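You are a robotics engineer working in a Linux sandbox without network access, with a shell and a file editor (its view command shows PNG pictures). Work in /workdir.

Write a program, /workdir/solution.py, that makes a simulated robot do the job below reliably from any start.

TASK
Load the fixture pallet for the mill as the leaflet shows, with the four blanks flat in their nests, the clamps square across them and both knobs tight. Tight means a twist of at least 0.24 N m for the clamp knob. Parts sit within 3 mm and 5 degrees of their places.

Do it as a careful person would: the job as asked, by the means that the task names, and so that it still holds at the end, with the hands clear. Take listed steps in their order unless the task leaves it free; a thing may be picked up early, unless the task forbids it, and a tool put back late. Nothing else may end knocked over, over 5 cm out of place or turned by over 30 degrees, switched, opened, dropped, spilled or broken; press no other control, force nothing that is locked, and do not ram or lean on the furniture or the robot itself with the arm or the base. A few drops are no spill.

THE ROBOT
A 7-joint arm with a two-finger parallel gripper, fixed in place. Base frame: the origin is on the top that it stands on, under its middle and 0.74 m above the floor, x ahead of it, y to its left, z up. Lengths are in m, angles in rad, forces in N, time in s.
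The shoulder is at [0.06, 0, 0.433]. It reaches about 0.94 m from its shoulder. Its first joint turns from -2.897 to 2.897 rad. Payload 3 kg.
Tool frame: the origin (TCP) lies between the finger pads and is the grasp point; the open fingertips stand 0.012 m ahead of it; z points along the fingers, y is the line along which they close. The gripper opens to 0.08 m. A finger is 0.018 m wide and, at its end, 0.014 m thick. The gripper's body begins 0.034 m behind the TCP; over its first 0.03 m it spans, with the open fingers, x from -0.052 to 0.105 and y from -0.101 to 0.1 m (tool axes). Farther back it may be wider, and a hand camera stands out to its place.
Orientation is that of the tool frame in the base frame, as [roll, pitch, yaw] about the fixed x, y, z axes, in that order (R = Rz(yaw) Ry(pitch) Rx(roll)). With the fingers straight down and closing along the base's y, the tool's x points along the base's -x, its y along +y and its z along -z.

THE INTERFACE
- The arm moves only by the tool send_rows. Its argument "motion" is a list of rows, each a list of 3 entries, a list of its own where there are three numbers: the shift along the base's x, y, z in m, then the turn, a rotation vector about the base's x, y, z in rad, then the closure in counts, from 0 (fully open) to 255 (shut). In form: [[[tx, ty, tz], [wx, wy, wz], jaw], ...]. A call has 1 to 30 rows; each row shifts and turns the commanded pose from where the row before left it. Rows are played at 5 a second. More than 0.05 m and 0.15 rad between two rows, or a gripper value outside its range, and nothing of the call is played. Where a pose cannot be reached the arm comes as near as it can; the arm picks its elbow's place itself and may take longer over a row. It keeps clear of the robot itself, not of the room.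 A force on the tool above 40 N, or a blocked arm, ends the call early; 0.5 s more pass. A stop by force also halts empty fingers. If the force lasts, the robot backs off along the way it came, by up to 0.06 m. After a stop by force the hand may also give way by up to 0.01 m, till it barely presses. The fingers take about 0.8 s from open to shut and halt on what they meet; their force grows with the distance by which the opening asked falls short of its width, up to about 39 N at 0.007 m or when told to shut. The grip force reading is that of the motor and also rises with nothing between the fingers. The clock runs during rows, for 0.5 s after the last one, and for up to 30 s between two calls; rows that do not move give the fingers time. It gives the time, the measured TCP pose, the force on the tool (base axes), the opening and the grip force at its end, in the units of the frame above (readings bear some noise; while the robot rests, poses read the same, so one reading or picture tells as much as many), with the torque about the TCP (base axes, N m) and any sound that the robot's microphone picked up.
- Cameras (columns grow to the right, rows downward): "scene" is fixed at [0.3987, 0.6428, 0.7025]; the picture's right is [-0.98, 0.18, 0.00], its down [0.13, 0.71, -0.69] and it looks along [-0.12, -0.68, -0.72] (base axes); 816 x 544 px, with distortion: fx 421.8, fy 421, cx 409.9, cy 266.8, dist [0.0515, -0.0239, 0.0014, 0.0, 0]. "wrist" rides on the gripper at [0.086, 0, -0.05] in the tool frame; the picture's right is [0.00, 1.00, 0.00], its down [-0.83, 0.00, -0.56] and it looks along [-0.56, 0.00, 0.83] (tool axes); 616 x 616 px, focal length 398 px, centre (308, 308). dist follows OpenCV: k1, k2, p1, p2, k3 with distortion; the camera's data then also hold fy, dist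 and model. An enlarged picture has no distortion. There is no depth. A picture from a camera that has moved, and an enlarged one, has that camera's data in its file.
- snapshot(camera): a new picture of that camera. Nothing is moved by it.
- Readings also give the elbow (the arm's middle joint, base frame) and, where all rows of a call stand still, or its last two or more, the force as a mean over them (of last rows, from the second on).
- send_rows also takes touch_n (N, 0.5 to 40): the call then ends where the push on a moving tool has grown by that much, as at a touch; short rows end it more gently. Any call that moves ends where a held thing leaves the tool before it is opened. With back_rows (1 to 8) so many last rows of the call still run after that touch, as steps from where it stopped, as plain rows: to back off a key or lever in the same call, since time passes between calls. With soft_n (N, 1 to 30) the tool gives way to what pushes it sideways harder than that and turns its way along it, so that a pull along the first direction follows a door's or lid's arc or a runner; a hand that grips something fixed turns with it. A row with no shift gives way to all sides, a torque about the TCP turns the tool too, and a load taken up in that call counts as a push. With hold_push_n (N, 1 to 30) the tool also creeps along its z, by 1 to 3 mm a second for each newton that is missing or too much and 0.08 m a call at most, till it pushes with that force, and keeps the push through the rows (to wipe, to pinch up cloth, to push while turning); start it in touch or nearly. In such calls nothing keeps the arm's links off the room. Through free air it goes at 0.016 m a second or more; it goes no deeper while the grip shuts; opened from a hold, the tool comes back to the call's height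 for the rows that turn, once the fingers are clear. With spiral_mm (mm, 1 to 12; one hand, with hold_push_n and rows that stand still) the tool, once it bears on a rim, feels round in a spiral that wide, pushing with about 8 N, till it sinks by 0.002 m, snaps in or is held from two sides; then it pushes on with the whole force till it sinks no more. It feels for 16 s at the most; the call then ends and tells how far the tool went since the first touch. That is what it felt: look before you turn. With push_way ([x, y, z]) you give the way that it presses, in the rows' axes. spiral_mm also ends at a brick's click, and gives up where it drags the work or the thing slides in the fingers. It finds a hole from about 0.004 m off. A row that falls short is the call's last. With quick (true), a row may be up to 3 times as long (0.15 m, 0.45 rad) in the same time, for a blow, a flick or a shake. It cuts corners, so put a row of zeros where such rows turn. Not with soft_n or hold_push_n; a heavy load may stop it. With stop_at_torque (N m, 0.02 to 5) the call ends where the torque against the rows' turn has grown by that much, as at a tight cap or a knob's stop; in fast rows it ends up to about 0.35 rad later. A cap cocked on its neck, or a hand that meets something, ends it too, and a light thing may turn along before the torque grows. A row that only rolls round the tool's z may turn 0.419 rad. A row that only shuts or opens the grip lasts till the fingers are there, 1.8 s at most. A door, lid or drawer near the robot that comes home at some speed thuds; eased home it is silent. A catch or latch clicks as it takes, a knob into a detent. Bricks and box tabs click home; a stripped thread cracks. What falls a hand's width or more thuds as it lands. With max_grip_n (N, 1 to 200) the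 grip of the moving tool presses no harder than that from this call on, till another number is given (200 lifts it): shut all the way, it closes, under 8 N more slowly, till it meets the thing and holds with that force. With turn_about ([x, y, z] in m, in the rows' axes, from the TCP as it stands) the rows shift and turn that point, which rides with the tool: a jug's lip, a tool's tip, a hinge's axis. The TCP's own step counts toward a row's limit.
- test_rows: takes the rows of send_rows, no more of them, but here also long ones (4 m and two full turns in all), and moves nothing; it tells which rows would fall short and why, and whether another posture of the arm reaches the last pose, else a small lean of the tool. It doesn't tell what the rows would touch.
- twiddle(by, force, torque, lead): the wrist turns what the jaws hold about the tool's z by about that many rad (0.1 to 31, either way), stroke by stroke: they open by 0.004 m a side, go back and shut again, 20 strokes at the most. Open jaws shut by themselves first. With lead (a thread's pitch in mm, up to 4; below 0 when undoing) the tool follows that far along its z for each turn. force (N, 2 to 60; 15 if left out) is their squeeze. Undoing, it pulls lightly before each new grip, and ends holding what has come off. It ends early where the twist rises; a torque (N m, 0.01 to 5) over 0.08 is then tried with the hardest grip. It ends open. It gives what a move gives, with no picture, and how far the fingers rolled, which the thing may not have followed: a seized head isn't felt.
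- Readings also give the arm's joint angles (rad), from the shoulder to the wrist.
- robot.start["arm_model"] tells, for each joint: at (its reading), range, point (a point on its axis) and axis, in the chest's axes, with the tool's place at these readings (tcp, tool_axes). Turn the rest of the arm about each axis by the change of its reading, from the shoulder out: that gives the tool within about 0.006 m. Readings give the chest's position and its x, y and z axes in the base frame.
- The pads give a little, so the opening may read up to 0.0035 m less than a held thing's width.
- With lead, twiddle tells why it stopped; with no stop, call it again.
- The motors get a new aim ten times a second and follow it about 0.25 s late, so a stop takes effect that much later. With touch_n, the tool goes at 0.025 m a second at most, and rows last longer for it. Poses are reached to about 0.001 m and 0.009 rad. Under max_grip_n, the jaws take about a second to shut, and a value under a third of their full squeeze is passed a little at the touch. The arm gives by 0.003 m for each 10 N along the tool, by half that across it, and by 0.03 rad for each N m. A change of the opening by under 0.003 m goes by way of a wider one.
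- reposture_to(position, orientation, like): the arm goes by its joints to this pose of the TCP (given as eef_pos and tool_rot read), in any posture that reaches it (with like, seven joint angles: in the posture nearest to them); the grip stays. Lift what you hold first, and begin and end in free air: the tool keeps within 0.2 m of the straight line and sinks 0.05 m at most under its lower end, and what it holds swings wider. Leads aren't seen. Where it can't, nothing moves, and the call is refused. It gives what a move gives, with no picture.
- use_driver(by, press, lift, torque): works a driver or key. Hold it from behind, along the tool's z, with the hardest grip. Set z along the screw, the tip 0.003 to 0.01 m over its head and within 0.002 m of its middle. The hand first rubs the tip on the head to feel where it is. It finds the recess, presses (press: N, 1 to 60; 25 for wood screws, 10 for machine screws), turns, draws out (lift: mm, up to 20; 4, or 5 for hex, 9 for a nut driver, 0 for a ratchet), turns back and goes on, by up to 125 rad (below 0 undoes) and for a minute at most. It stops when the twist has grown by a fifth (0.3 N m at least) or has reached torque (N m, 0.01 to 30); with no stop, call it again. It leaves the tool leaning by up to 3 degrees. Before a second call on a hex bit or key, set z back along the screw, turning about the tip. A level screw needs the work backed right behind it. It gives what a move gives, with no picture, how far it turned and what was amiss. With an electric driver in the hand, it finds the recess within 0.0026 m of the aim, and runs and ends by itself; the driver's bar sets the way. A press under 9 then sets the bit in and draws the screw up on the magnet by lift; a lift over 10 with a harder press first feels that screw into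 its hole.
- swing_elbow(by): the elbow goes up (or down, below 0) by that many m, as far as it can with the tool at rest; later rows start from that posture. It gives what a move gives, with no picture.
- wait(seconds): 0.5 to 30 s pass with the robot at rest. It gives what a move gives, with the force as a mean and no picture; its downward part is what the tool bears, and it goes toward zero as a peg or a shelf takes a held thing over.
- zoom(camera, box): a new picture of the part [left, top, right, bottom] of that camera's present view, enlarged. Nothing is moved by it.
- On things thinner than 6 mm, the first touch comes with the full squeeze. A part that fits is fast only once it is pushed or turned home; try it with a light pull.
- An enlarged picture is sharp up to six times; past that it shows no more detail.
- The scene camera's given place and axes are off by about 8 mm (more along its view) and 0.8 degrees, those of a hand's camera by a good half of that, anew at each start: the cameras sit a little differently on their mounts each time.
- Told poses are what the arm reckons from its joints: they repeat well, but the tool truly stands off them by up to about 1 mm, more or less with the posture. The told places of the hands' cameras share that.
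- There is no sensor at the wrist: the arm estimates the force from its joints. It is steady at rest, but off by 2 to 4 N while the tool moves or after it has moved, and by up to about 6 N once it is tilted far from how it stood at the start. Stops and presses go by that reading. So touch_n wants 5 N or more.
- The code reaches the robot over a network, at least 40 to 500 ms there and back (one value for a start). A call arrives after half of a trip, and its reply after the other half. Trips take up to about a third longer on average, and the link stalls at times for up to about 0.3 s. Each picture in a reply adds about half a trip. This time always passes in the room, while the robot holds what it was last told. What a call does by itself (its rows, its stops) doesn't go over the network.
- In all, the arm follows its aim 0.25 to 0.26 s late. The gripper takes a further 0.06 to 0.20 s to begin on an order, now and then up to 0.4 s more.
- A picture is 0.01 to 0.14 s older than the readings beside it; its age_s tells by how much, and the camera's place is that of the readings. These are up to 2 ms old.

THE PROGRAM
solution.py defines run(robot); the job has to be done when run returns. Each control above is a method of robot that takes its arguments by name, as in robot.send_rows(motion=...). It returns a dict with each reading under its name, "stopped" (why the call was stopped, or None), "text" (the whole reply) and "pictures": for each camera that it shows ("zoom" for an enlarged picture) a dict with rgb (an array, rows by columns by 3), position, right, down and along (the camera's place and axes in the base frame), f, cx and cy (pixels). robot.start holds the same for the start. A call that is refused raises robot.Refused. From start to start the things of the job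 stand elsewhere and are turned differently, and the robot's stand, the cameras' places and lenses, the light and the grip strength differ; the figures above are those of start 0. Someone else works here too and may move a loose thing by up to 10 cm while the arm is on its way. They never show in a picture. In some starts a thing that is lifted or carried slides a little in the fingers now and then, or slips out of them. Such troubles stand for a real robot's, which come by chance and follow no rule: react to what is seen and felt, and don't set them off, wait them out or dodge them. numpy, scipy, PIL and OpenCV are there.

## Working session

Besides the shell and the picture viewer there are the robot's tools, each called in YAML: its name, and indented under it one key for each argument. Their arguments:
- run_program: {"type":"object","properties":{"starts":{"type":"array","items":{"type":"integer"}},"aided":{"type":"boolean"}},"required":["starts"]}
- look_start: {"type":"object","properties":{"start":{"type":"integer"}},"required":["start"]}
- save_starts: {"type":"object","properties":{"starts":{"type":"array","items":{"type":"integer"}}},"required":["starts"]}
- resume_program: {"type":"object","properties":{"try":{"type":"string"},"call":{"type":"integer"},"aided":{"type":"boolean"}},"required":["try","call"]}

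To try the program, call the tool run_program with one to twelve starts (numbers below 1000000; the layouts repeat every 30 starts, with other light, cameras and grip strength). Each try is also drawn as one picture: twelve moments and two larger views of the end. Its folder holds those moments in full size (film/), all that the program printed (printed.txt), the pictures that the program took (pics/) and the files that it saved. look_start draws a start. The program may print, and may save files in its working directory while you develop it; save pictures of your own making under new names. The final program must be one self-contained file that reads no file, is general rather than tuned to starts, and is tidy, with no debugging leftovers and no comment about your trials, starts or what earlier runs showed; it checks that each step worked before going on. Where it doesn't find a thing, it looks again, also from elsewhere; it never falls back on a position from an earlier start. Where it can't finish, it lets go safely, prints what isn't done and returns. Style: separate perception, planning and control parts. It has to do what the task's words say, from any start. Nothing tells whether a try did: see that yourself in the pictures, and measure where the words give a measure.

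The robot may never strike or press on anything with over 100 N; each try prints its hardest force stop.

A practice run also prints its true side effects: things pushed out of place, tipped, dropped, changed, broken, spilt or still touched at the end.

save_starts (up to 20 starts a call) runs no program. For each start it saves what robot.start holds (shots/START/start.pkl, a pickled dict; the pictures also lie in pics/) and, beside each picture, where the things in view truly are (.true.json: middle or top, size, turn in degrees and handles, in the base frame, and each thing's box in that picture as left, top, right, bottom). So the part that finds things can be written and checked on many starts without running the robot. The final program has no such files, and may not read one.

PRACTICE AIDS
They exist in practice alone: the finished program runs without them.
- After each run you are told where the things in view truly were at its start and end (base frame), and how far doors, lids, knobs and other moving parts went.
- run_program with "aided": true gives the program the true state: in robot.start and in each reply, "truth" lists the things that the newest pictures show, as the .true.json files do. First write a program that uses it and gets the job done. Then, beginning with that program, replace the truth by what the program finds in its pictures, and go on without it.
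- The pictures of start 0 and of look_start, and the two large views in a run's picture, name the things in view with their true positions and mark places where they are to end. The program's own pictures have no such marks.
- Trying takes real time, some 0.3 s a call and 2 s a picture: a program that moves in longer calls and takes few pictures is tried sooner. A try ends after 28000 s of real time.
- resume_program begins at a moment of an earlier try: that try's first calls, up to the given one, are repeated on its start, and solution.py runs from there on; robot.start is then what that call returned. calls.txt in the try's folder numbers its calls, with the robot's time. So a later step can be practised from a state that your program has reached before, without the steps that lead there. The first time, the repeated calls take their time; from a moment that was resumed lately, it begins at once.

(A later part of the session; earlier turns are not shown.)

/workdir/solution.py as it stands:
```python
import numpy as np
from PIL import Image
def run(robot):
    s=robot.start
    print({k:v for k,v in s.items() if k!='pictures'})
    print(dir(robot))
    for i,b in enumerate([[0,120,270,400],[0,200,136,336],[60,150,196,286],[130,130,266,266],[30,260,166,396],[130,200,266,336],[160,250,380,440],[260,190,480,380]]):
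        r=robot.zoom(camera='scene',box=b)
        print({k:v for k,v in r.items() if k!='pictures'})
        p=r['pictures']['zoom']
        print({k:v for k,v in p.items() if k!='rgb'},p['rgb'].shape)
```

View /workdir/m0.png

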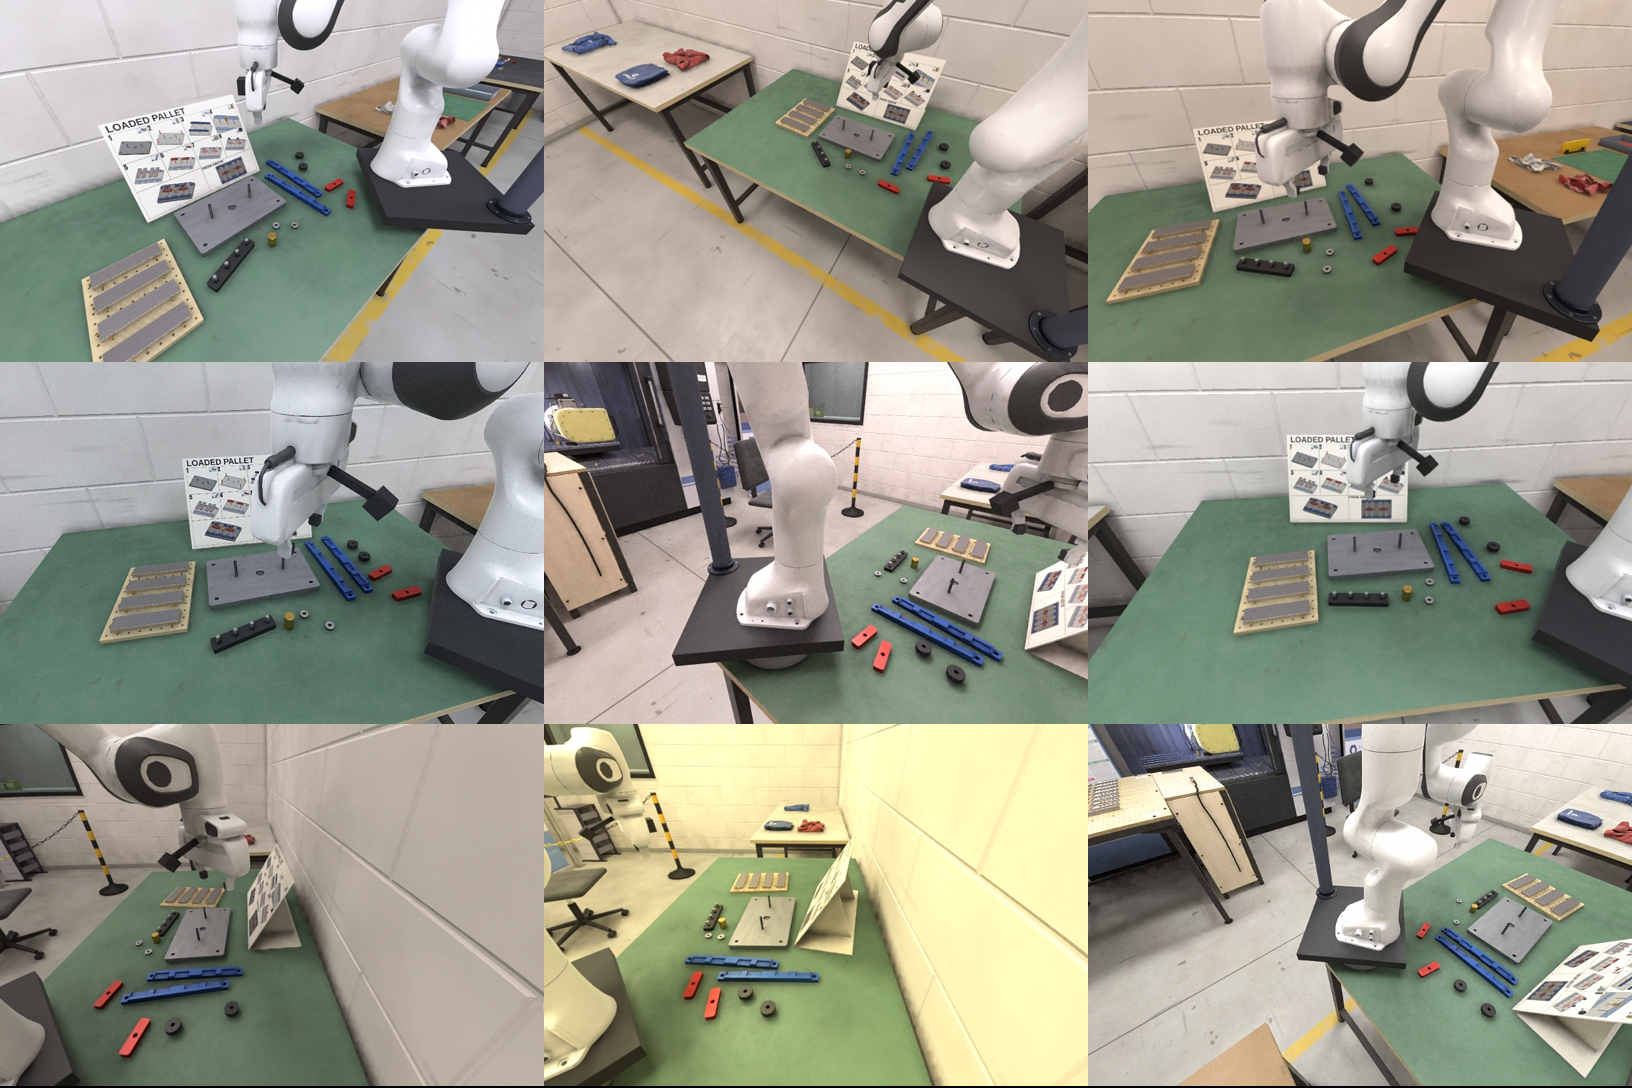

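View /workdir/m2.png

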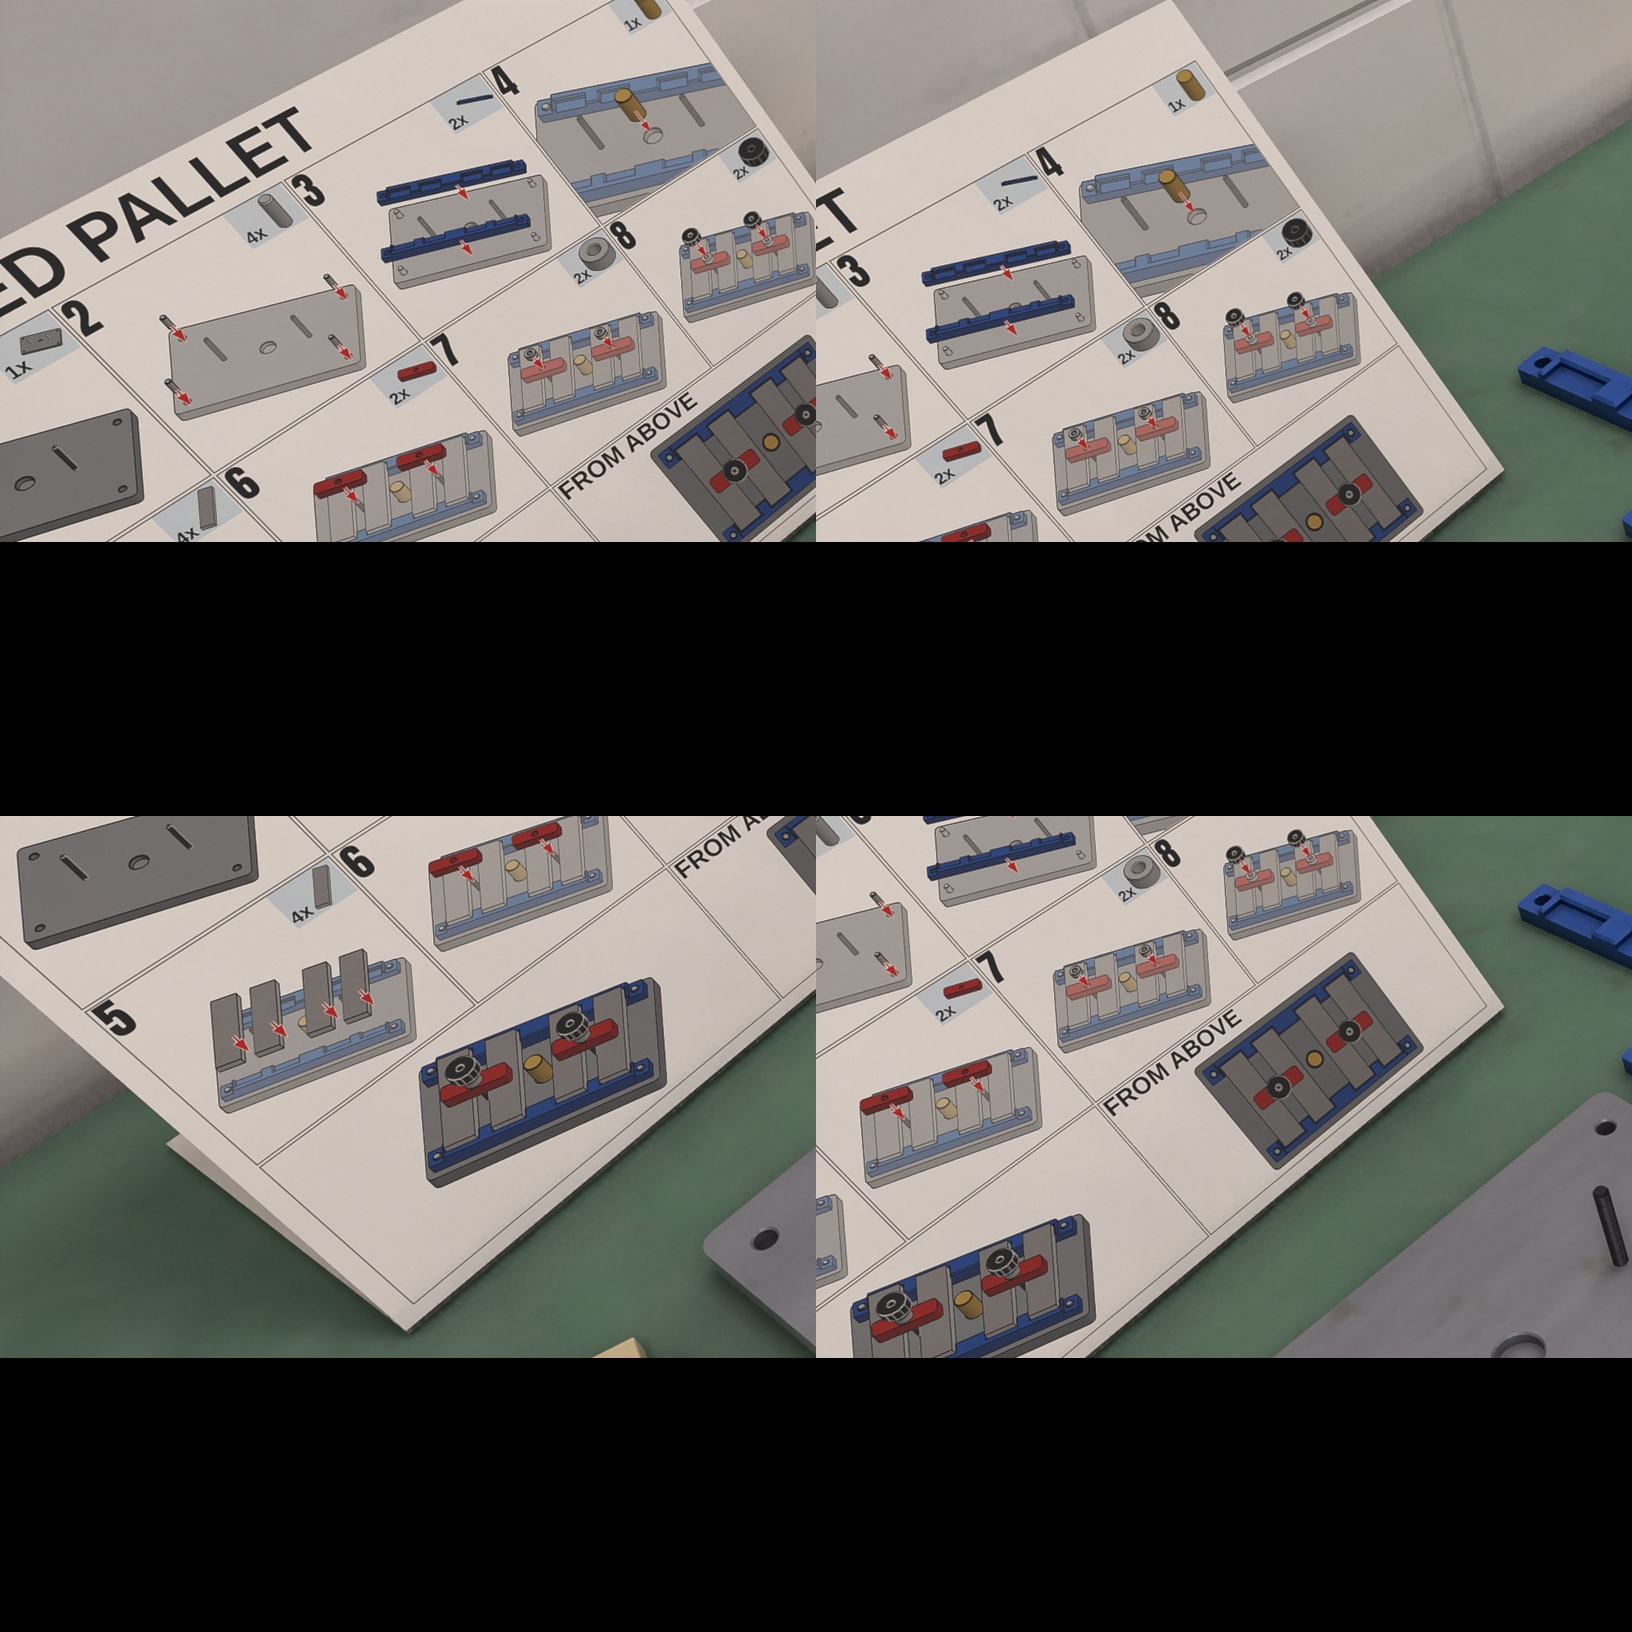

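```bash
cd /workdir; python3 -c "
import json,numpy as np
for i in range(20):
    T={}
    for c in ['scene','wrist']:
        for t in json.load(open(f'shots/{i}/pics/000_{c}.true.json'))['things']:
            T[(t['name'],tuple(t['centre']))]=t
    print(i,len(T))
    names=sorted(set(k[0] for k in T))
    print('   ',' | '.join(n.split()[-1]+' '+' '.join('(%.2f,%.2f,%.3f;%d)'%(*t['centre'],t['yaw']) for k,t in T.items() if k[0]==n) for n in names))
"; cat runs/001_start0/calls.txt; pip list 2>/dev/null
```

```text
0 16
    blank (0.76,0.45,0.018;-155) (0.79,0.39,0.018;-155) (0.81,0.34,0.018;-155) (0.84,0.28,0.018;-155) | clamp (0.24,0.15,0.007;-144) (0.28,-0.07,0.007;-112) | knob (0.32,0.02,0.011;-163) | pin (0.54,0.34,0.019;-161) (0.50,0.33,0.019;-161) (0.47,0.32,0.019;-161) (0.43,0.30,0.019;-161) | bar (0.42,0.02,0.009;-45) (0.47,-0.13,0.009;139) | post (0.40,0.23,0.019;-112) | collar (0.43,0.17,0.005;-150) (0.36,0.16,0.005;-143)
1 16
    blank (0.66,0.49,0.018;-138) (0.70,0.44,0.018;-138) (0.74,0.39,0.018;-138) (0.78,0.35,0.018;-138) | clamp (0.19,0.05,0.007;-105) (0.23,-0.02,0.007;-139) | knob (0.34,-0.12,0.011;-173) | pin (0.56,0.37,0.019;-117) (0.54,0.33,0.019;-117) (0.52,0.30,0.019;-117) (0.50,0.26,0.019;-117) | bar (0.38,0.03,0.009;-40) (0.39,-0.06,0.009;135) | post (0.44,0.25,0.019;-161) | collar (0.38,0.18,0.005;-139) (0.43,0.19,0.005;-153)
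2 16
    blank (0.79,-0.23,0.018;179) (0.79,-0.30,0.018;179) (0.78,-0.36,0.018;179) (0.78,-0.42,0.018;179) | clamp (0.27,-0.11,0.007;177) (0.12,-0.24,0.007;-161) | knob (0.15,-0.43,0.011;-178) | pin (0.63,-0.17,0.019;142) (0.60,-0.14,0.019;142) (0.57,-0.12,0.019;142) (0.54,-0.09,0.019;142) | bar (0.28,-0.32,0.009;-87) (0.23,-0.38,0.009;87) | post (0.48,-0.18,0.019;164) | collar (0.45,-0.12,0.005;-168) (0.39,-0.12,0.005;161)
3 16
    blank (0.70,0.45,0.018;-138) (0.74,0.40,0.018;-138) (0.79,0.35,0.018;-138) (0.83,0.31,0.018;-138) | clamp (0.22,0.13,0.007;-114) (0.19,0.00,0.007;-147) | knob (0.27,-0.10,0.011;-159) | pin (0.55,0.32,0.019;-164) (0.52,0.31,0.019;-164) (0.48,0.30,0.019;-164) (0.44,0.29,0.019;-164) | bar (0.41,-0.01,0.009;-49) (0.40,-0.08,0.009;138) | post (0.44,0.20,0.019;-116) | collar (0.37,0.19,0.005;-122) (0.34,0.24,0.005;-113)
4 16
    blank (0.71,0.41,0.018;-140) (0.75,0.36,0.018;-140) (0.79,0.32,0.018;-140) (0.83,0.27,0.018;-140) | clamp (0.20,-0.01,0.007;-131) (0.27,-0.06,0.007;-117) | knob (0.34,-0.11,0.011;-161) | pin (0.53,0.37,0.019;-122) (0.51,0.34,0.019;-122) (0.48,0.30,0.019;-122) (0.46,0.27,0.019;-122) | bar (0.42,-0.01,0.009;-41) (0.39,-0.06,0.009;138) | post (0.42,0.24,0.019;-149) | collar (0.40,0.20,0.005;-118) (0.33,0.20,0.005;-127)
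5 16
    blank (0.66,0.47,0.018;-133) (0.71,0.42,0.018;-133) (0.75,0.38,0.018;-133) (0.80,0.34,0.018;-133) | clamp (0.22,-0.05,0.007;-145) (0.25,-0.10,0.007;-124) | knob (0.35,-0.10,0.011;-138) | pin (0.48,0.34,0.019;-135) (0.45,0.31,0.019;-135) (0.42,0.28,0.019;-135) (0.40,0.25,0.019;-135) | bar (0.44,-0.02,0.009;-51) (0.38,-0.04,0.009;135) | post (0.49,0.26,0.019;-131) | collar (0.42,0.17,0.005;-154) (0.34,0.22,0.005;-168)
6 16
    blank (0.63,0.47,0.018;-132) (0.68,0.42,0.018;-132) (0.72,0.38,0.018;-132) (0.77,0.34,0.018;-132) | clamp (0.19,0.09,0.007;-131) (0.22,-0.06,0.007;-160) | knob (0.30,-0.11,0.011;-151) | pin (0.55,0.35,0.019;-143) (0.52,0.32,0.019;-143) (0.49,0.30,0.019;-143) (0.46,0.28,0.019;-143) | bar (0.42,-0.01,0.009;-51) (0.38,-0.05,0.009;138) | post (0.41,0.23,0.019;-162) | collar (0.36,0.20,0.005;-137) (0.39,0.14,0.005;-120)
7 16
    blank (0.65,0.47,0.018;-144) (0.69,0.42,0.018;-144) (0.73,0.37,0.018;-144) (0.77,0.32,0.018;-144) | clamp (0.24,0.10,0.007;-148) (0.24,-0.08,0.007;-147) | knob (0.43,-0.20,0.011;-109) | pin (0.56,0.32,0.019;-144) (0.53,0.30,0.019;-144) (0.50,0.28,0.019;-144) (0.46,0.25,0.019;-144) | bar (0.44,-0.03,0.009;-47) (0.37,-0.04,0.009;139) | post (0.43,0.22,0.019;-130) | collar (0.39,0.18,0.005;-142) (0.39,0.25,0.005;-115)
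8 16
    blank (0.66,0.48,0.018;-131) (0.71,0.44,0.018;-131) (0.76,0.40,0.018;-131) (0.80,0.35,0.018;-131) | clamp (0.27,0.03,0.007;-130) (0.28,-0.06,0.007;-124) | knob (0.35,-0.10,0.011;-144) | pin (0.48,0.34,0.019;-129) (0.45,0.31,0.019;-129) (0.43,0.28,0.019;-129) (0.40,0.25,0.019;-129) | bar (0.38,0.03,0.009;-49) (0.43,-0.09,0.009;135) | post (0.44,0.21,0.019;-161) | collar (0.38,0.20,0.005;-133) (0.41,0.16,0.005;-152)
9 16
    blank (0.73,0.42,0.018;-145) (0.77,0.37,0.018;-145) (0.80,0.32,0.018;-145) (0.84,0.27,0.018;-145) | clamp (0.24,0.08,0.007;-121) (0.24,-0.09,0.007;-147) | knob (0.33,-0.14,0.011;-115) | pin (0.57,0.33,0.019;-138) (0.54,0.30,0.019;-138) (0.52,0.28,0.019;-138) (0.48,0.25,0.019;-138) | bar (0.41,-0.00,0.009;-47) (0.38,-0.04,0.009;133) | post (0.45,0.21,0.019;-139) | collar (0.41,0.27,0.005;-110) (0.37,0.14,0.005;-134)
10 16
    blank (0.65,0.46,0.018;-132) (0.70,0.41,0.018;-132) (0.74,0.37,0.018;-132) (0.79,0.33,0.018;-132) | clamp (0.19,0.10,0.007;-116) (0.29,0.02,0.007;-137) | knob (0.27,-0.10,0.011;-130) | pin (0.54,0.38,0.019;-120) (0.52,0.34,0.019;-120) (0.50,0.31,0.019;-120) (0.48,0.27,0.019;-120) | bar (0.38,0.04,0.009;-43) (0.43,-0.10,0.009;140) | post (0.44,0.20,0.019;-128) | collar (0.38,0.20,0.005;-131) (0.35,0.15,0.005;-141)
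11 16
    blank (0.69,0.44,0.018;-140) (0.73,0.39,0.018;-140) (0.77,0.34,0.018;-140) (0.81,0.29,0.018;-140) | clamp (0.24,0.09,0.007;-141) (0.28,-0.07,0.007;-115) | knob (0.32,-0.13,0.011;-119) | pin (0.57,0.35,0.019;-138) (0.54,0.32,0.019;-138) (0.51,0.30,0.019;-138) (0.48,0.27,0.019;-138) | bar (0.43,-0.01,0.009;-44) (0.37,-0.05,0.009;133) | post (0.43,0.23,0.019;-142) | collar (0.38,0.24,0.005;-168) (0.33,0.17,0.005;-167)
12 16
    blank (0.64,0.44,0.018;-130) (0.69,0.40,0.018;-130) (0.74,0.36,0.018;-130) (0.79,0.32,0.018;-130) | clamp (0.24,0.16,0.007;-140) (0.22,0.00,0.007;-115) | knob (0.24,-0.07,0.011;-169) | pin (0.57,0.33,0.019;-133) (0.54,0.30,0.019;-133) (0.52,0.27,0.019;-133) (0.49,0.24,0.019;-133) | bar (0.43,-0.00,0.009;-46) (0.39,-0.05,0.009;131) | post (0.40,0.24,0.019;-135) | collar (0.37,0.20,0.005;-117) (0.41,0.17,0.005;-98)
13 16
    blank (0.72,0.37,0.018;-134) (0.77,0.33,0.018;-134) (0.81,0.29,0.018;-134) (0.86,0.24,0.018;-134) | clamp (0.19,0.02,0.007;-152) (0.26,-0.09,0.007;-137) | knob (0.32,-0.14,0.011;-174) | pin (0.59,0.35,0.019;-168) (0.55,0.34,0.019;-168) (0.51,0.34,0.019;-168) (0.47,0.33,0.019;-168) | bar (0.45,-0.02,0.009;-43) (0.36,-0.04,0.009;135) | post (0.41,0.23,0.019;-139) | collar (0.40,0.18,0.005;-127) (0.33,0.19,0.005;-155)
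14 16
    blank (0.74,0.44,0.018;-147) (0.77,0.39,0.018;-147) (0.81,0.33,0.018;-147) (0.84,0.28,0.018;-147) | clamp (0.19,-0.02,0.007;-172) (0.28,-0.10,0.007;-135) | knob (0.34,-0.11,0.011;-114) | pin (0.52,0.35,0.019;-137) (0.49,0.33,0.019;-137) (0.46,0.30,0.019;-137) (0.43,0.27,0.019;-137) | bar (0.40,-0.00,0.009;-47) (0.38,-0.06,0.009;132) | post (0.51,0.27,0.019;-106) | collar (0.37,0.21,0.005;-149) (0.45,0.18,0.005;-138)
15 16
    blank (0.72,0.46,0.018;-151) (0.76,0.41,0.018;-151) (0.79,0.35,0.018;-151) (0.82,0.30,0.018;-151) | clamp (0.19,-0.00,0.007;-127) (0.22,-0.06,0.007;-128) | knob (0.29,-0.07,0.011;-142) | pin (0.56,0.34,0.019;-149) (0.53,0.32,0.019;-149) (0.49,0.30,0.019;-149) (0.46,0.28,0.019;-149) | bar (0.42,-0.01,0.009;-47) (0.35,-0.03,0.009;136) | post (0.40,0.23,0.019;-165) | collar (0.39,0.16,0.005;-129) (0.35,0.14,0.005;-143)
16 16
    blank (0.74,0.44,0.018;-146) (0.78,0.39,0.018;-146) (0.81,0.34,0.018;-146) (0.85,0.28,0.018;-146) | clamp (0.20,-0.05,0.007;-128) (0.28,-0.07,0.007;-134) | knob (0.34,-0.11,0.011;-150) | pin (0.58,0.36,0.019;-125) (0.56,0.33,0.019;-125) (0.53,0.30,0.019;-125) (0.51,0.27,0.019;-125) | bar (0.44,-0.01,0.009;-50) (0.33,0.00,0.009;137) | post (0.43,0.24,0.019;-114) | collar (0.39,0.22,0.005;-107) (0.39,0.14,0.005;-144)
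17 16
    blank (0.70,0.38,0.018;-129) (0.75,0.34,0.018;-129) (0.80,0.30,0.018;-129) (0.85,0.26,0.018;-129) | clamp (0.20,-0.06,0.007;-140) (0.25,0.04,0.007;-135) | knob (0.32,-0.12,0.011;-123) | pin (0.54,0.36,0.019;-134) (0.51,0.33,0.019;-134) (0.48,0.30,0.019;-134) (0.45,0.28,0.019;-134) | bar (0.42,-0.03,0.009;-45) (0.39,-0.06,0.009;135) | post (0.48,0.23,0.019;-169) | collar (0.38,0.21,0.005;-137) (0.42,0.24,0.005;-132)
18 16
    blank (0.73,0.46,0.018;-154) (0.76,0.41,0.018;-154) (0.78,0.35,0.018;-154) (0.81,0.29,0.018;-154) | clamp (0.22,-0.01,0.007;-123) (0.27,-0.08,0.007;-129) | knob (0.34,-0.13,0.011;-147) | pin (0.54,0.35,0.019;-149) (0.51,0.33,0.019;-149) (0.47,0.31,0.019;-149) (0.44,0.29,0.019;-149) | bar (0.41,0.01,0.009;-43) (0.34,-0.01,0.009;134) | post (0.45,0.19,0.019;-137) | collar (0.41,0.23,0.005;-167) (0.40,0.16,0.005;-150)
19 16
    blank (0.66,0.45,0.018;-121) (0.71,0.42,0.018;-121) (0.77,0.39,0.018;-121) (0.82,0.35,0.018;-121) | clamp (0.21,0.01,0.007;-101) (0.25,-0.09,0.007;-123) | knob (0.34,-0.10,0.011;-145) | pin (0.54,0.37,0.019;-126) (0.52,0.34,0.019;-126) (0.49,0.31,0.019;-126) (0.47,0.28,0.019;-126) | bar (0.44,-0.03,0.009;-47) (0.37,-0.04,0.009;137) | post (0.41,0.24,0.019;-126) | collar (0.42,0.18,0.005;-117) (0.39,0.13,0.005;-140)
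1 0.1 s zoom
2 0.2 s zoom
3 0.3 s zoom
4 0.4 s zoom
5 0.5 s zoom
6 0.6 s zoom
7 0.7 s zoom
8 0.8 s zoom
```

```bash
cd /workdir; mkdir -p dev; cat > dev/u.py <<'E'
import json,numpy as np,cv2,pickle
from PIL import Image
def load(path):
    d=json.load(open(path+'.json'))
    for k in ['position','right','down','along']: d[k]=np.array(d[k])
    d['rgb']=np.array(Image.open(path+'.png').convert('RGB'))
    return d
def ray(p,u,v):
    x=np.array([[[u,v]]],float)
    K=np.array([[p['f'],0,p['cx']],[0,p.get('fy',p['f']),p['cy']],[0,0,1]])
    a,b=cv2.undistortPoints(x,K,np.array(p.get('dist',[0]*5),float))[0,0]
    return p['along']+a*p['right']+b*p['down']
def onz(p,u,v,z):
    d=ray(p,u,v);return p['position']+d*(z-p['position'][2])/d[2]
E
cd dev; python3 -c "
from u import *
np.set_printoptions(precision=4,suppress=True)
p=load('../runs/001_start0/pics/007_zoom')
for uv in [(415,244),(477,80),(623,168),(335,453),(182,328),(489,177),(336,318)]: print(onz(p,*uv,0.02))
p=load('../runs/001_start0/pics/008_zoom')
for uv in [(656,18),(792,348)]: print('plat',onz(p,*uv,0.1))
p=load('../runs/001_start0/pics/001_zoom')
for uv in [(208,518),(533,247)]: print('leaf',onz(p,*uv,0.0))
s=pickle.load(open('../shots/0/start.pkl','rb'));print(s['arm_model'])
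"
python3 -c "
from PIL import Image
W=Image.new('RGB',(1632,1088))
for k,i in enumerate([4,13,16,17]):
    W.paste(Image.open(f'../shots/{i}/pics/000_scene.png'),((k%2)*816,(k//2)*544))
W.save('../m0.png')"
```

```text
[0.5741 0.1344 0.02  ]
[ 0.5338 -0.0101  0.02  ]
[0.431  0.0943 0.02  ]
[0.6145 0.2775 0.02  ]
[0.7178 0.1739 0.02  ]
[0.5249 0.0856 0.02  ]
[0.6217 0.1838 0.02  ]
plat [ 0.1466 -0.1296  0.1   ]
plat [0.149  0.2163 0.1   ]
leaf [0.8787 0.1795 0.    ]
leaf [ 0.599 -0.14   0.   ]
{'at': [1.18892, -0.09303, 0.05253, 2.41972, 0.00698, 0.81507, 1.23691], 'range': [[-2.86234, 2.86234], [-1.72788, 1.72788], [-2.86234, 2.86234], [0.10472, 3.03687], [-2.86234, 2.86234], [-0.57596, 3.12414], [-3.64774, 2.07694]], 'point': [[0.06, 0.0, 0.0], [0.06, 0.0, 0.0], [0.0491, -0.0272, 0.3147], [0.0756, 0.0505, 0.3223], [0.1853, 0.3681, 0.1189], [0.1853, 0.3681, 0.1189], [0.2142, 0.4512, 0.0119]], 'axis': [[0.0, 0.0, 1.0], [-0.9279, 0.3727, 0.0], [-0.0346, -0.0862, 0.9957], [-0.9461, 0.3237, -0.0049], [0.2387, 0.6874, -0.686], [-0.9446, 0.3283, 0.0002], [-0.0002, -0.0001, -1.0]], 'slides': [False, False, False, False, False, False, False], 'tcp': [0.2142, 0.4512, -0.0881], 'tool_axes': [[-1.0, 0.0006, 0.0002], [0.0005, 1.0, -0.0001], [-0.0002, -0.0001, -1.0]]}
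```

View /workdir/m0.png

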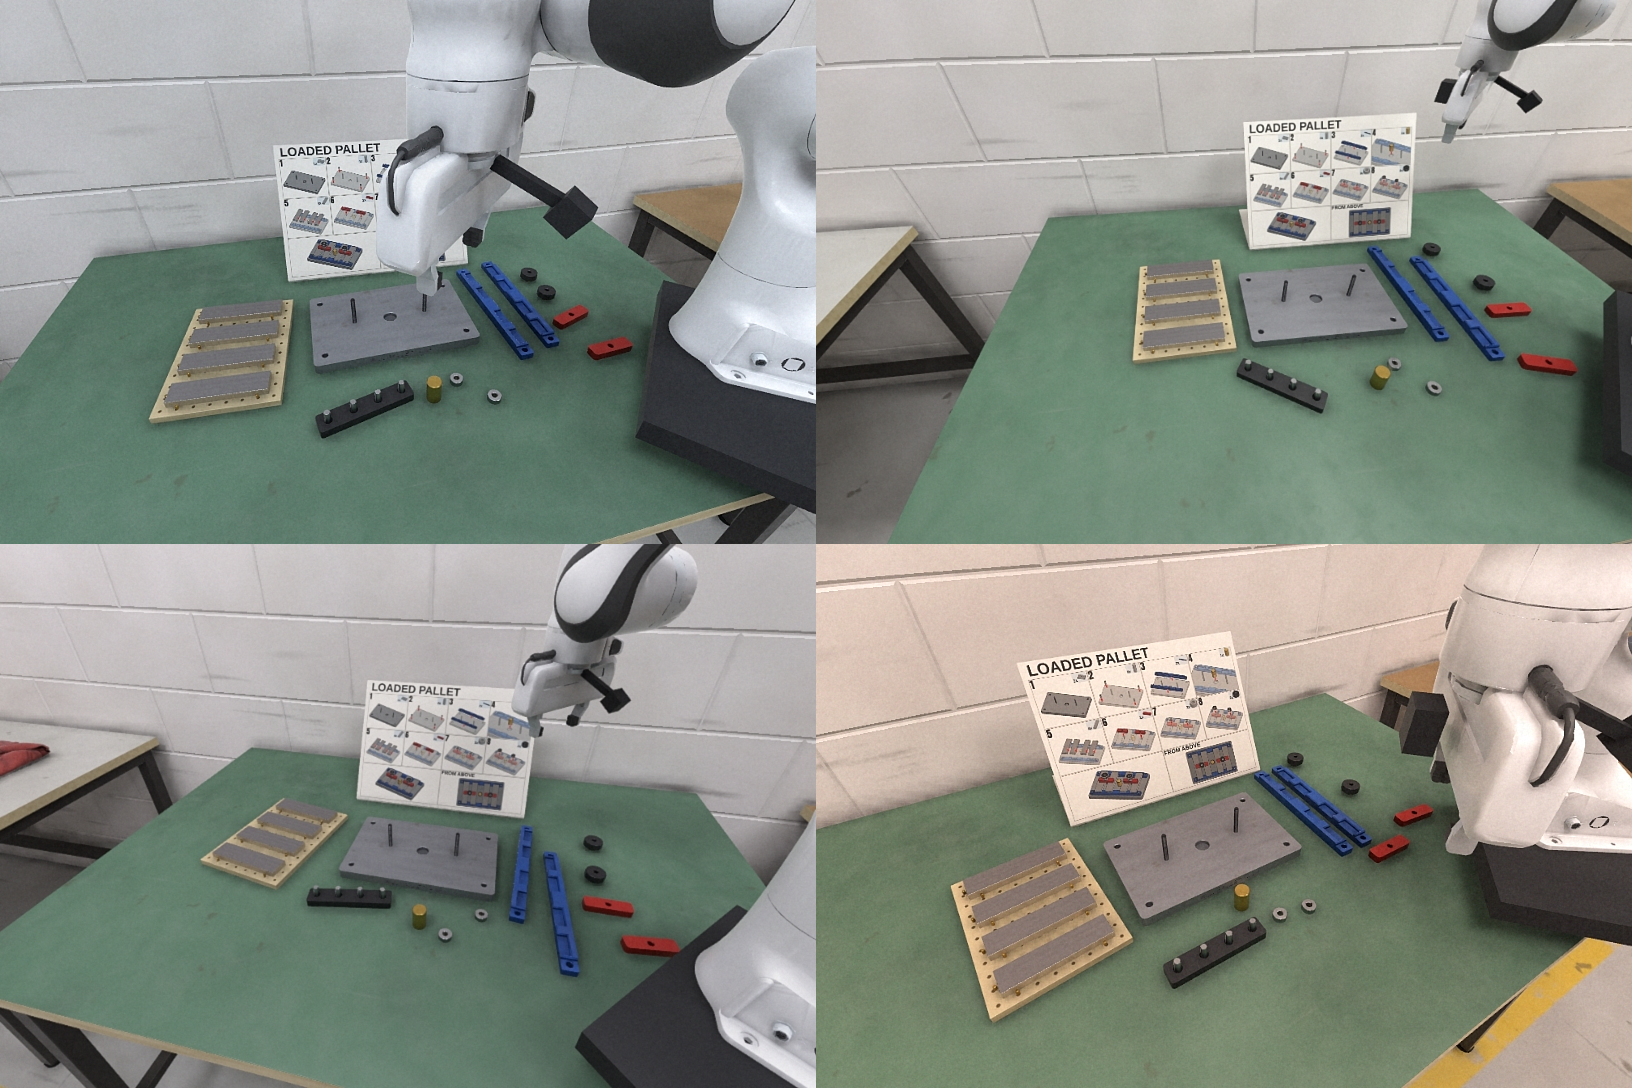

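```bash
cd /workdir; cat > dev/base0.py <<'E'
import numpy as np, pickle, time
from scipy.spatial.transform import Rotation as Rot
np.set_printoptions(precision=4,suppress=True,linewidth=200)
def down(yaw,tilt=0.0,side=0.0):
    """yaw: heading of the camera's view (the tool's -x); tilt>0: fingers lean ahead"""
    return Rot.from_euler('z',yaw).as_matrix()@Rot.from_euler('y',-tilt).as_matrix()@Rot.from_euler('x',side).as_matrix()@np.diag([-1.,1,-1])
class A:
    def __init__(s,robot):
        s.r=robot; s.log=[]; s.jaw=0; s.take(robot.start,'start'); s.cp=s.p.copy(); s.cR=s.R.copy()
    def take(s,d,tag=''):
        s.d=d
        if 'eef_pos' in d:
            s.p=np.array(d['eef_pos']); s.R=Rot.from_euler('xyz',d['tool_rot']).as_matrix()
        e={k:v for k,v in d.items() if k!='pictures'}; e['tag']=tag
        e['pictures']={c:{k:v for k,v in p.items() if k!='rgb'} for c,p in d.get('pictures',{}).items()}
        s.log.append(e); return d
    def save(s): pickle.dump(s.log,open('log.pkl','wb'))
    def go(s,p,R=None,jaw=None,step=0.04,ang=0.13,hold=0,meas=True,**kw):
        if jaw is not None: s.jaw=jaw
        p0,R0=(s.p,s.R) if meas else (s.cp,s.cR)
        if R is None: R=s.cR
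        p=np.array(p,float); dp=p-p0; w=Rot.from_matrix(R@R0.T).as_rotvec()
        n=int(max(1,np.ceil(np.linalg.norm(dp)/step),np.ceil(np.linalg.norm(w)/ang)))
        rows=[[list(dp/n),list(w/n),s.jaw]]*n+[[[0,0,0],[0,0,0],s.jaw]]*hold
        for i in range(0,len(rows),30):
            d=s.take(s.r.send_rows(motion=rows[i:i+30],**kw),'go')
        s.cp,s.cR=p,R
        print('go t=%.1f'%d['t'],p,'err',(s.p-p)*1000,Rot.from_matrix(s.R@R.T).as_rotvec()*1000,'F',d['ft_force'],d['moment'],'w',d['grip_width'],d['stopped'],list(d['pictures']))
        return d
    def snap(s,c='wrist'): return s.take(s.r.snapshot(camera=c),'snap')['pictures'][c]
    def zoom(s,box,c='wrist'): return s.take(s.r.zoom(camera=c,box=[int(b) for b in box]),'zoom')['pictures']['zoom']
    def zoomat(s,P,half):
        c=s.p+s.R@[0.086,0,-0.05]; v=s.R.T@(np.array(P)-c)
        z=v@[-0.562,0,0.827]; u=308+398*v[1]/z; w=308+398*(v@[-0.827,0,-0.562])/z
        u=np.clip(u,half,616-half);w=np.clip(w,half,616-half)
        return s.zoom([u-half,w-half,u+half,w+half])
E
cat dev/base0.py > solution.py; cat >> solution.py <<'E'
def run(robot):
    a=A(robot); r=np.radians
    d=a.go([0.45,0.25,0.35],down(r(20)))
    print(d['text'])
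    d=a.snap(); print(a.d['text'])
    for k in range(3): a.go([0.45,0.25,0.35])
    for k in range(3): a.go([0.45,0.25,0.35],meas=False)
    for k in range(4): a.go(a.cp+[0.0003,0,0],meas=False)
    for k in range(4): a.go(a.cp+[0,0.0003,0],meas=False,hold=2)
    print(a.take(robot.wait(seconds=1))['text'])
    a.go([0.58,0.13,0.35],down(r(45),r(-30))); a.snap()
    a.go([0.58,0.13,0.2],down(r(45),r(-30))); a.snap()
    a.go([0.58,0.13,0.2],down(r(-45),r(0))); a.snap()
    a.go([0.58,0.13,0.15],down(r(45),r(0))); a.snap()
    a.go([0.40,0.0,0.3],down(r(0),r(-40))); a.snap()
    a.go([0.35,0.0,0.3],down(r(0),r(-55))); a.snap()
    a.go([0.45,0.0,0.3],down(r(0),r(0)));
    print(robot.test_rows(motion=[[[0.39,0.28,-0.28],[0,0,0],0]])['text'])
    print(robot.test_rows(motion=[[[-0.26,0.0,-0.29],[0,0,0],0]])['text'])
    print(robot.test_rows(motion=[[[-0.2,0.0,-0.29],[0,0,0],0]]))
    a.save()
E
```

```text
(no output)
```

run_program:
  starts: [0]

```text
start 0: the program ran to its end; ended at 32 s after 33 calls; force stops 0; side effects: none; picture: runs/003_start0/film.png
truly, at the start (base frame, m): nest bar middle [0.418, 0.021, 0.009], turned -45.0 degrees; nest bar middle [0.475, -0.134, 0.009], turned 139.0 degrees; bar blank middle [0.758, 0.452, 0.018], turned -155.0 degrees; bar blank middle [0.785, 0.394, 0.018], turned -155.0 degrees; bar blank middle [0.812, 0.336, 0.018], turned -155.0 degrees; bar blank middle [0.839, 0.278, 0.018], turned -155.0 degrees; dowel pin middle [0.542, 0.341, 0.019], turned -161.0 degrees; dowel pin middle [0.504, 0.328, 0.019], turned -161.0 degrees; dowel pin middle [0.467, 0.315, 0.019], turned -161.0 degrees; dowel pin middle [0.429, 0.301, 0.019], turned -161.0 degrees; setting post middle [0.401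, 0.231, 0.019], turned -112.0 degrees; bridge clamp middle [0.24, 0.152, 0.007], turned -144.0 degrees; thrust collar middle [0.429, 0.17, 0.005], turned -150.0 degrees; bridge clamp middle [0.277, -0.068, 0.007], turned -112.0 degrees; thrust collar middle [0.357, 0.164, 0.005], turned -143.0 degrees; clamp knob middle [0.32, 0.024, 0.011], turned -163.0 degrees
truly, at the end (base frame, m): nest bar middle [0.418, 0.021, 0.009], turned -45.0 degrees; nest bar middle [0.475, -0.134, 0.009], turned 139.0 degrees; bar blank middle [0.758, 0.452, 0.018], turned -155.0 degrees; bar blank middle [0.785, 0.394, 0.018], turned -155.0 degrees; bar blank middle [0.812, 0.336, 0.018], turned -155.0 degrees; bar blank middle [0.839, 0.278, 0.018], turned -155.0 degrees; dowel pin middle [0.542, 0.341, 0.019], turned -161.0 degrees; dowel pin middle [0.504, 0.328, 0.019], turned -161.0 degrees; dowel pin middle [0.467, 0.315, 0.019], turned -161.0 degrees; dowel pin middle [0.429, 0.301, 0.019], turned -161.0 degrees; setting post middle [0.401, 0.231, 0.019], turned -112.0 degrees; bridge clamp middle [0.24, 0.152, 0.007], turned -144.0 degrees; thrust collar middle [0.429, 0.17, 0.005], turned -150.0 degrees; bridge clamp middle [0.277, -0.068, 0.007], turned -112.0 degrees; thrust collar middle [0.357, 0.164, 0.005], turned -143.0 degrees; clamp knob middle [0.32, 0.024, 0.011], turned -163.0 degrees
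.19] w 0.08 None []
go t=12.4 [0.4512 0.2506 0.35  ] err [ 0.1  0.4 -0.5] [ 2.181  -1.3341  0.5284] F [1.0, -0.4, -0.3] [0.06, -0.09, -0.11] w 0.08 None []
go t=13.6 [0.4512 0.2509 0.35  ] err [ 0.1  0.1 -0.5] [ 2.181  -1.3341  0.5284] F [0.7, -0.4, -0.5] [0.06, -0.14, -0.1] w 0.08 None []
go t=14.8 [0.4512 0.2512 0.35  ] err [ 0.1 -0.2 -0.5] [ 2.181  -1.3341  0.5284] F [0.4, -0.5, -0.4] [0.07, -0.16, -0.11] w 0.08 None []
t: 16.3
eef_pos: [0.4513, 0.251, 0.3495]
tool_rot: [3.14, 0.002, -2.792]
ft_force: [0.3, 0.2, -0.4]
mean force: [0.11, -0.3, -0.41]
moment: [0.0, -0.16, -0.11]
grip_width: 0.08
finger_force: 0.1
joint angles: [0.883, -0.143, -0.312, 2.454, -0.058, 0.822, 0.264]
elbow: [0.1001, 0.0088, 0.7569]
chest position: [-0.0001, 0.0, 0.4331]
chest axes: [[1.0, 0.0, 0.0], [0.0, 1.0, 0.0], [0.0, 0.0, 1.0]]
go t=18.1 [0.58 0.13 0.35] err [-0.2 -0.2  0. ] [ 0.6926  1.2583 -2.6021] F [-0.6, 0.8, -2.6] [-0.07, -0.05, -0.08] w 0.08 None []
go t=19.6 [0.58 0.13 0.2 ] err [-0.8  0.1 -0.3] [-3.3759  1.4388 -4.0068] F [1.4, -0.1, -1.3] [0.2, 0.05, -0.12] w 0.08 None []
go t=22.9 [0.58 0.13 0.2 ] err [1.4 0.8 0.4] [-6.7767  3.9654 -3.2021] F [2.4, 0.3, -1.1] [0.21, 0.06, -0.08] w 0.08 None []
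go t=26.2 [0.58 0.13 0.15] err [-0.1 -1.4 -0.5] [-2.4261  4.653   7.1905] F [1.0, 0.5, -2.1] [0.06, -0.06, -0.16] w 0.08 None []
go t=28.7 [0.4 0.  0.3] err [-0.2  0.5 -0.5] [  5.0798 -10.1276  -2.6194] F [2.1, 0.5, -1.3] [0.22, 0.12, -0.01] w 0.08 None []
go t=29.9 [0.35 0.   0.3 ] err [ 0.1 -0.5  1.1] [0.8891 7.0714 4.2848] F [2.3, 0.5, -1.6] [0.3, 0.32, 0.0] w 0.08 None []
go t=32.2 [0.45 0.   0.3 ] err [0.2 1.1 0.4] [-3.5911  2.0029 -1.5891] F [1.1, -0.6, -1.4] [0.06, 0.02, -0.09] w 0.08 None []
would fall short: row 1 (row 1: the arm is stretched; short by 0.054 m and 0.0 rad; no clear posture reaches the last pose from here)
would fall short: row 1 (row 1: the arm would meet the robot's body; short by 0.122 m and 0.0 rad; no clear posture reaches the last pose from here)
{'stopped': None, 'text': "would fall short: row 1 (row 1: the arm would meet the robot's body; short by 0.012 m and 0.0 rad; no clear posture reaches the last pose from here; it does with the tool turned by [-0.192, 0.192, 0.0] rad about the base axes)", 'would fall short': "row 1 (row 1: the arm would meet the robot's body; short by 0.012 m and 0.0 rad; no clear posture reaches the last pose from here; it does with the tool turned by [-0.192, 0.192, 0.0] rad about the base axes)", 'pictures': {}}
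```

```bash
cd /workdir; ls runs runs/003_start0 runs/003_start0/pics; grep '^go' runs/003_start0/printed.txt | head -14; cat > dev/mont.py <<'E'
import sys
from PIL import Image
out,cols,w=sys.argv[1],int(sys.argv[2]),int(sys.argv[3]); fs=sys.argv[4:]
ims=[Image.open(f).convert('RGB') for f in fs]
ims=[im.resize((w,int(im.height*w/im.width)),Image.LANCZOS) for im in ims]
h=max(i.height for i in ims)
W=Image.new('RGB',(w*cols,h*((len(ims)+cols-1)//cols)))
for k,im in enumerate(ims): W.paste(im,((k%cols)*w,(k//cols)*h))
W.save(out)
E
python3 dev/mont.py m0.png 3 540 $(ls runs/003_start0/pics/*wrist.png | tail -6)
```

```text
runs:
001_start0
003_start0

runs/003_start0:
calls.txt
film
film.png
log.pkl
pics
printed.txt
solution.py

runs/003_start0/pics:
000_scene.json
000_scene.png
000_wrist.json
000_wrist.png
002_wrist.json
002_wrist.png
022_wrist.json
022_wrist.png
024_wrist.json
024_wrist.png
027_wrist.json
027_wrist.png
029_wrist.json
029_wrist.png
032_wrist.json
032_wrist.png
034_wrist.json
034_wrist.png
go t=2.4 [0.45 0.25 0.35] err [ 0.1  0.  -0.1] [ 4.0602 -0.6496  0.5304] F [-0.1, 0.1, -1.7] [-0.09, -0.14, -0.06] w 0.08 None []
go t=3.2 [0.45 0.25 0.35] err [ 0.3  0.  -0.3] [-6.2817  0.9046  0.5352] F [0.3, 2.0, -0.9] [-0.21, -0.06, -0.09] w 0.08 None []
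go t=4.0 [0.45 0.25 0.35] err [-0.6  0.3  0.5] [ 2.181  -1.3341  0.5284] F [1.4, -0.1, -1.3] [0.0, 0.02, -0.13] w 0.08 None []
go t=4.8 [0.45 0.25 0.35] err [ 0.8 -0.1 -0.6] [ 2.181  -1.3341  0.5284] F [0.4, -1.2, -0.6] [0.16, -0.12, -0.16] w 0.08 None []
go t=5.5 [0.45 0.25 0.35] err [ 0.7 -0.1 -0.5] [ 2.181  -1.3341  0.5284] F [0.0, -1.3, -1.0] [0.17, -0.16, -0.16] w 0.08 None []
go t=6.3 [0.45 0.25 0.35] err [ 0.7 -0.1 -0.6] [ 2.181  -1.3341  0.5284] F [-0.1, -1.4, -1.0] [0.18, -0.16, -0.16] w 0.08 None []
go t=7.0 [0.45 0.25 0.35] err [ 0.7 -0.1 -0.6] [ 2.181  -1.3341  0.5284] F [-0.7, -1.6, -0.9] [0.2, -0.21, -0.15] w 0.08 None []
go t=7.8 [0.4503 0.25   0.35  ] err [ 0.4 -0.1 -0.6] [ 2.181  -1.3341  0.5284] F [-0.8, -1.6, -1.2] [0.19, -0.21, -0.15] w 0.08 None []
go t=8.6 [0.4506 0.25   0.35  ] err [ 0.1 -0.1 -0.6] [ 2.181  -1.3341  0.5284] F [-1.0, -1.5, -1.1] [0.18, -0.23, -0.15] w 0.08 None []
go t=9.3 [0.4509 0.25   0.35  ] err [ 0.6 -0.1 -0.7] [ 2.181  -1.3341  0.5284] F [0.3, -0.3, -1.1] [0.0, -0.16, -0.17] w 0.08 None []
go t=10.1 [0.4512 0.25   0.35  ] err [-0.   0.  -0.7] [ 2.181  -1.3341  0.5284] F [-0.5, -0.4, -1.0] [0.06, -0.22, -0.18] w 0.08 None []
go t=11.3 [0.4512 0.2503 0.35  ] err [-0.  -0.3 -0.7] [ 2.181  -1.3341  0.5284] F [0.3, 0.5, -1.4] [-0.02, -0.12, -0.19] w 0.08 None []
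go t=12.4 [0.4512 0.2506 0.35  ] err [ 0.1  0.4 -0.5] [ 2.181  -1.3341  0.5284] F [1.0, -0.4, -0.3] [0.06, -0.09, -0.11] w 0.08 None []
go t=13.6 [0.4512 0.2509 0.35  ] err [ 0.1  0.1 -0.5] [ 2.181  -1.3341  0.5284] F [0.7, -0.4, -0.5] [0.06, -0.14, -0.1] w 0.08 None []
```

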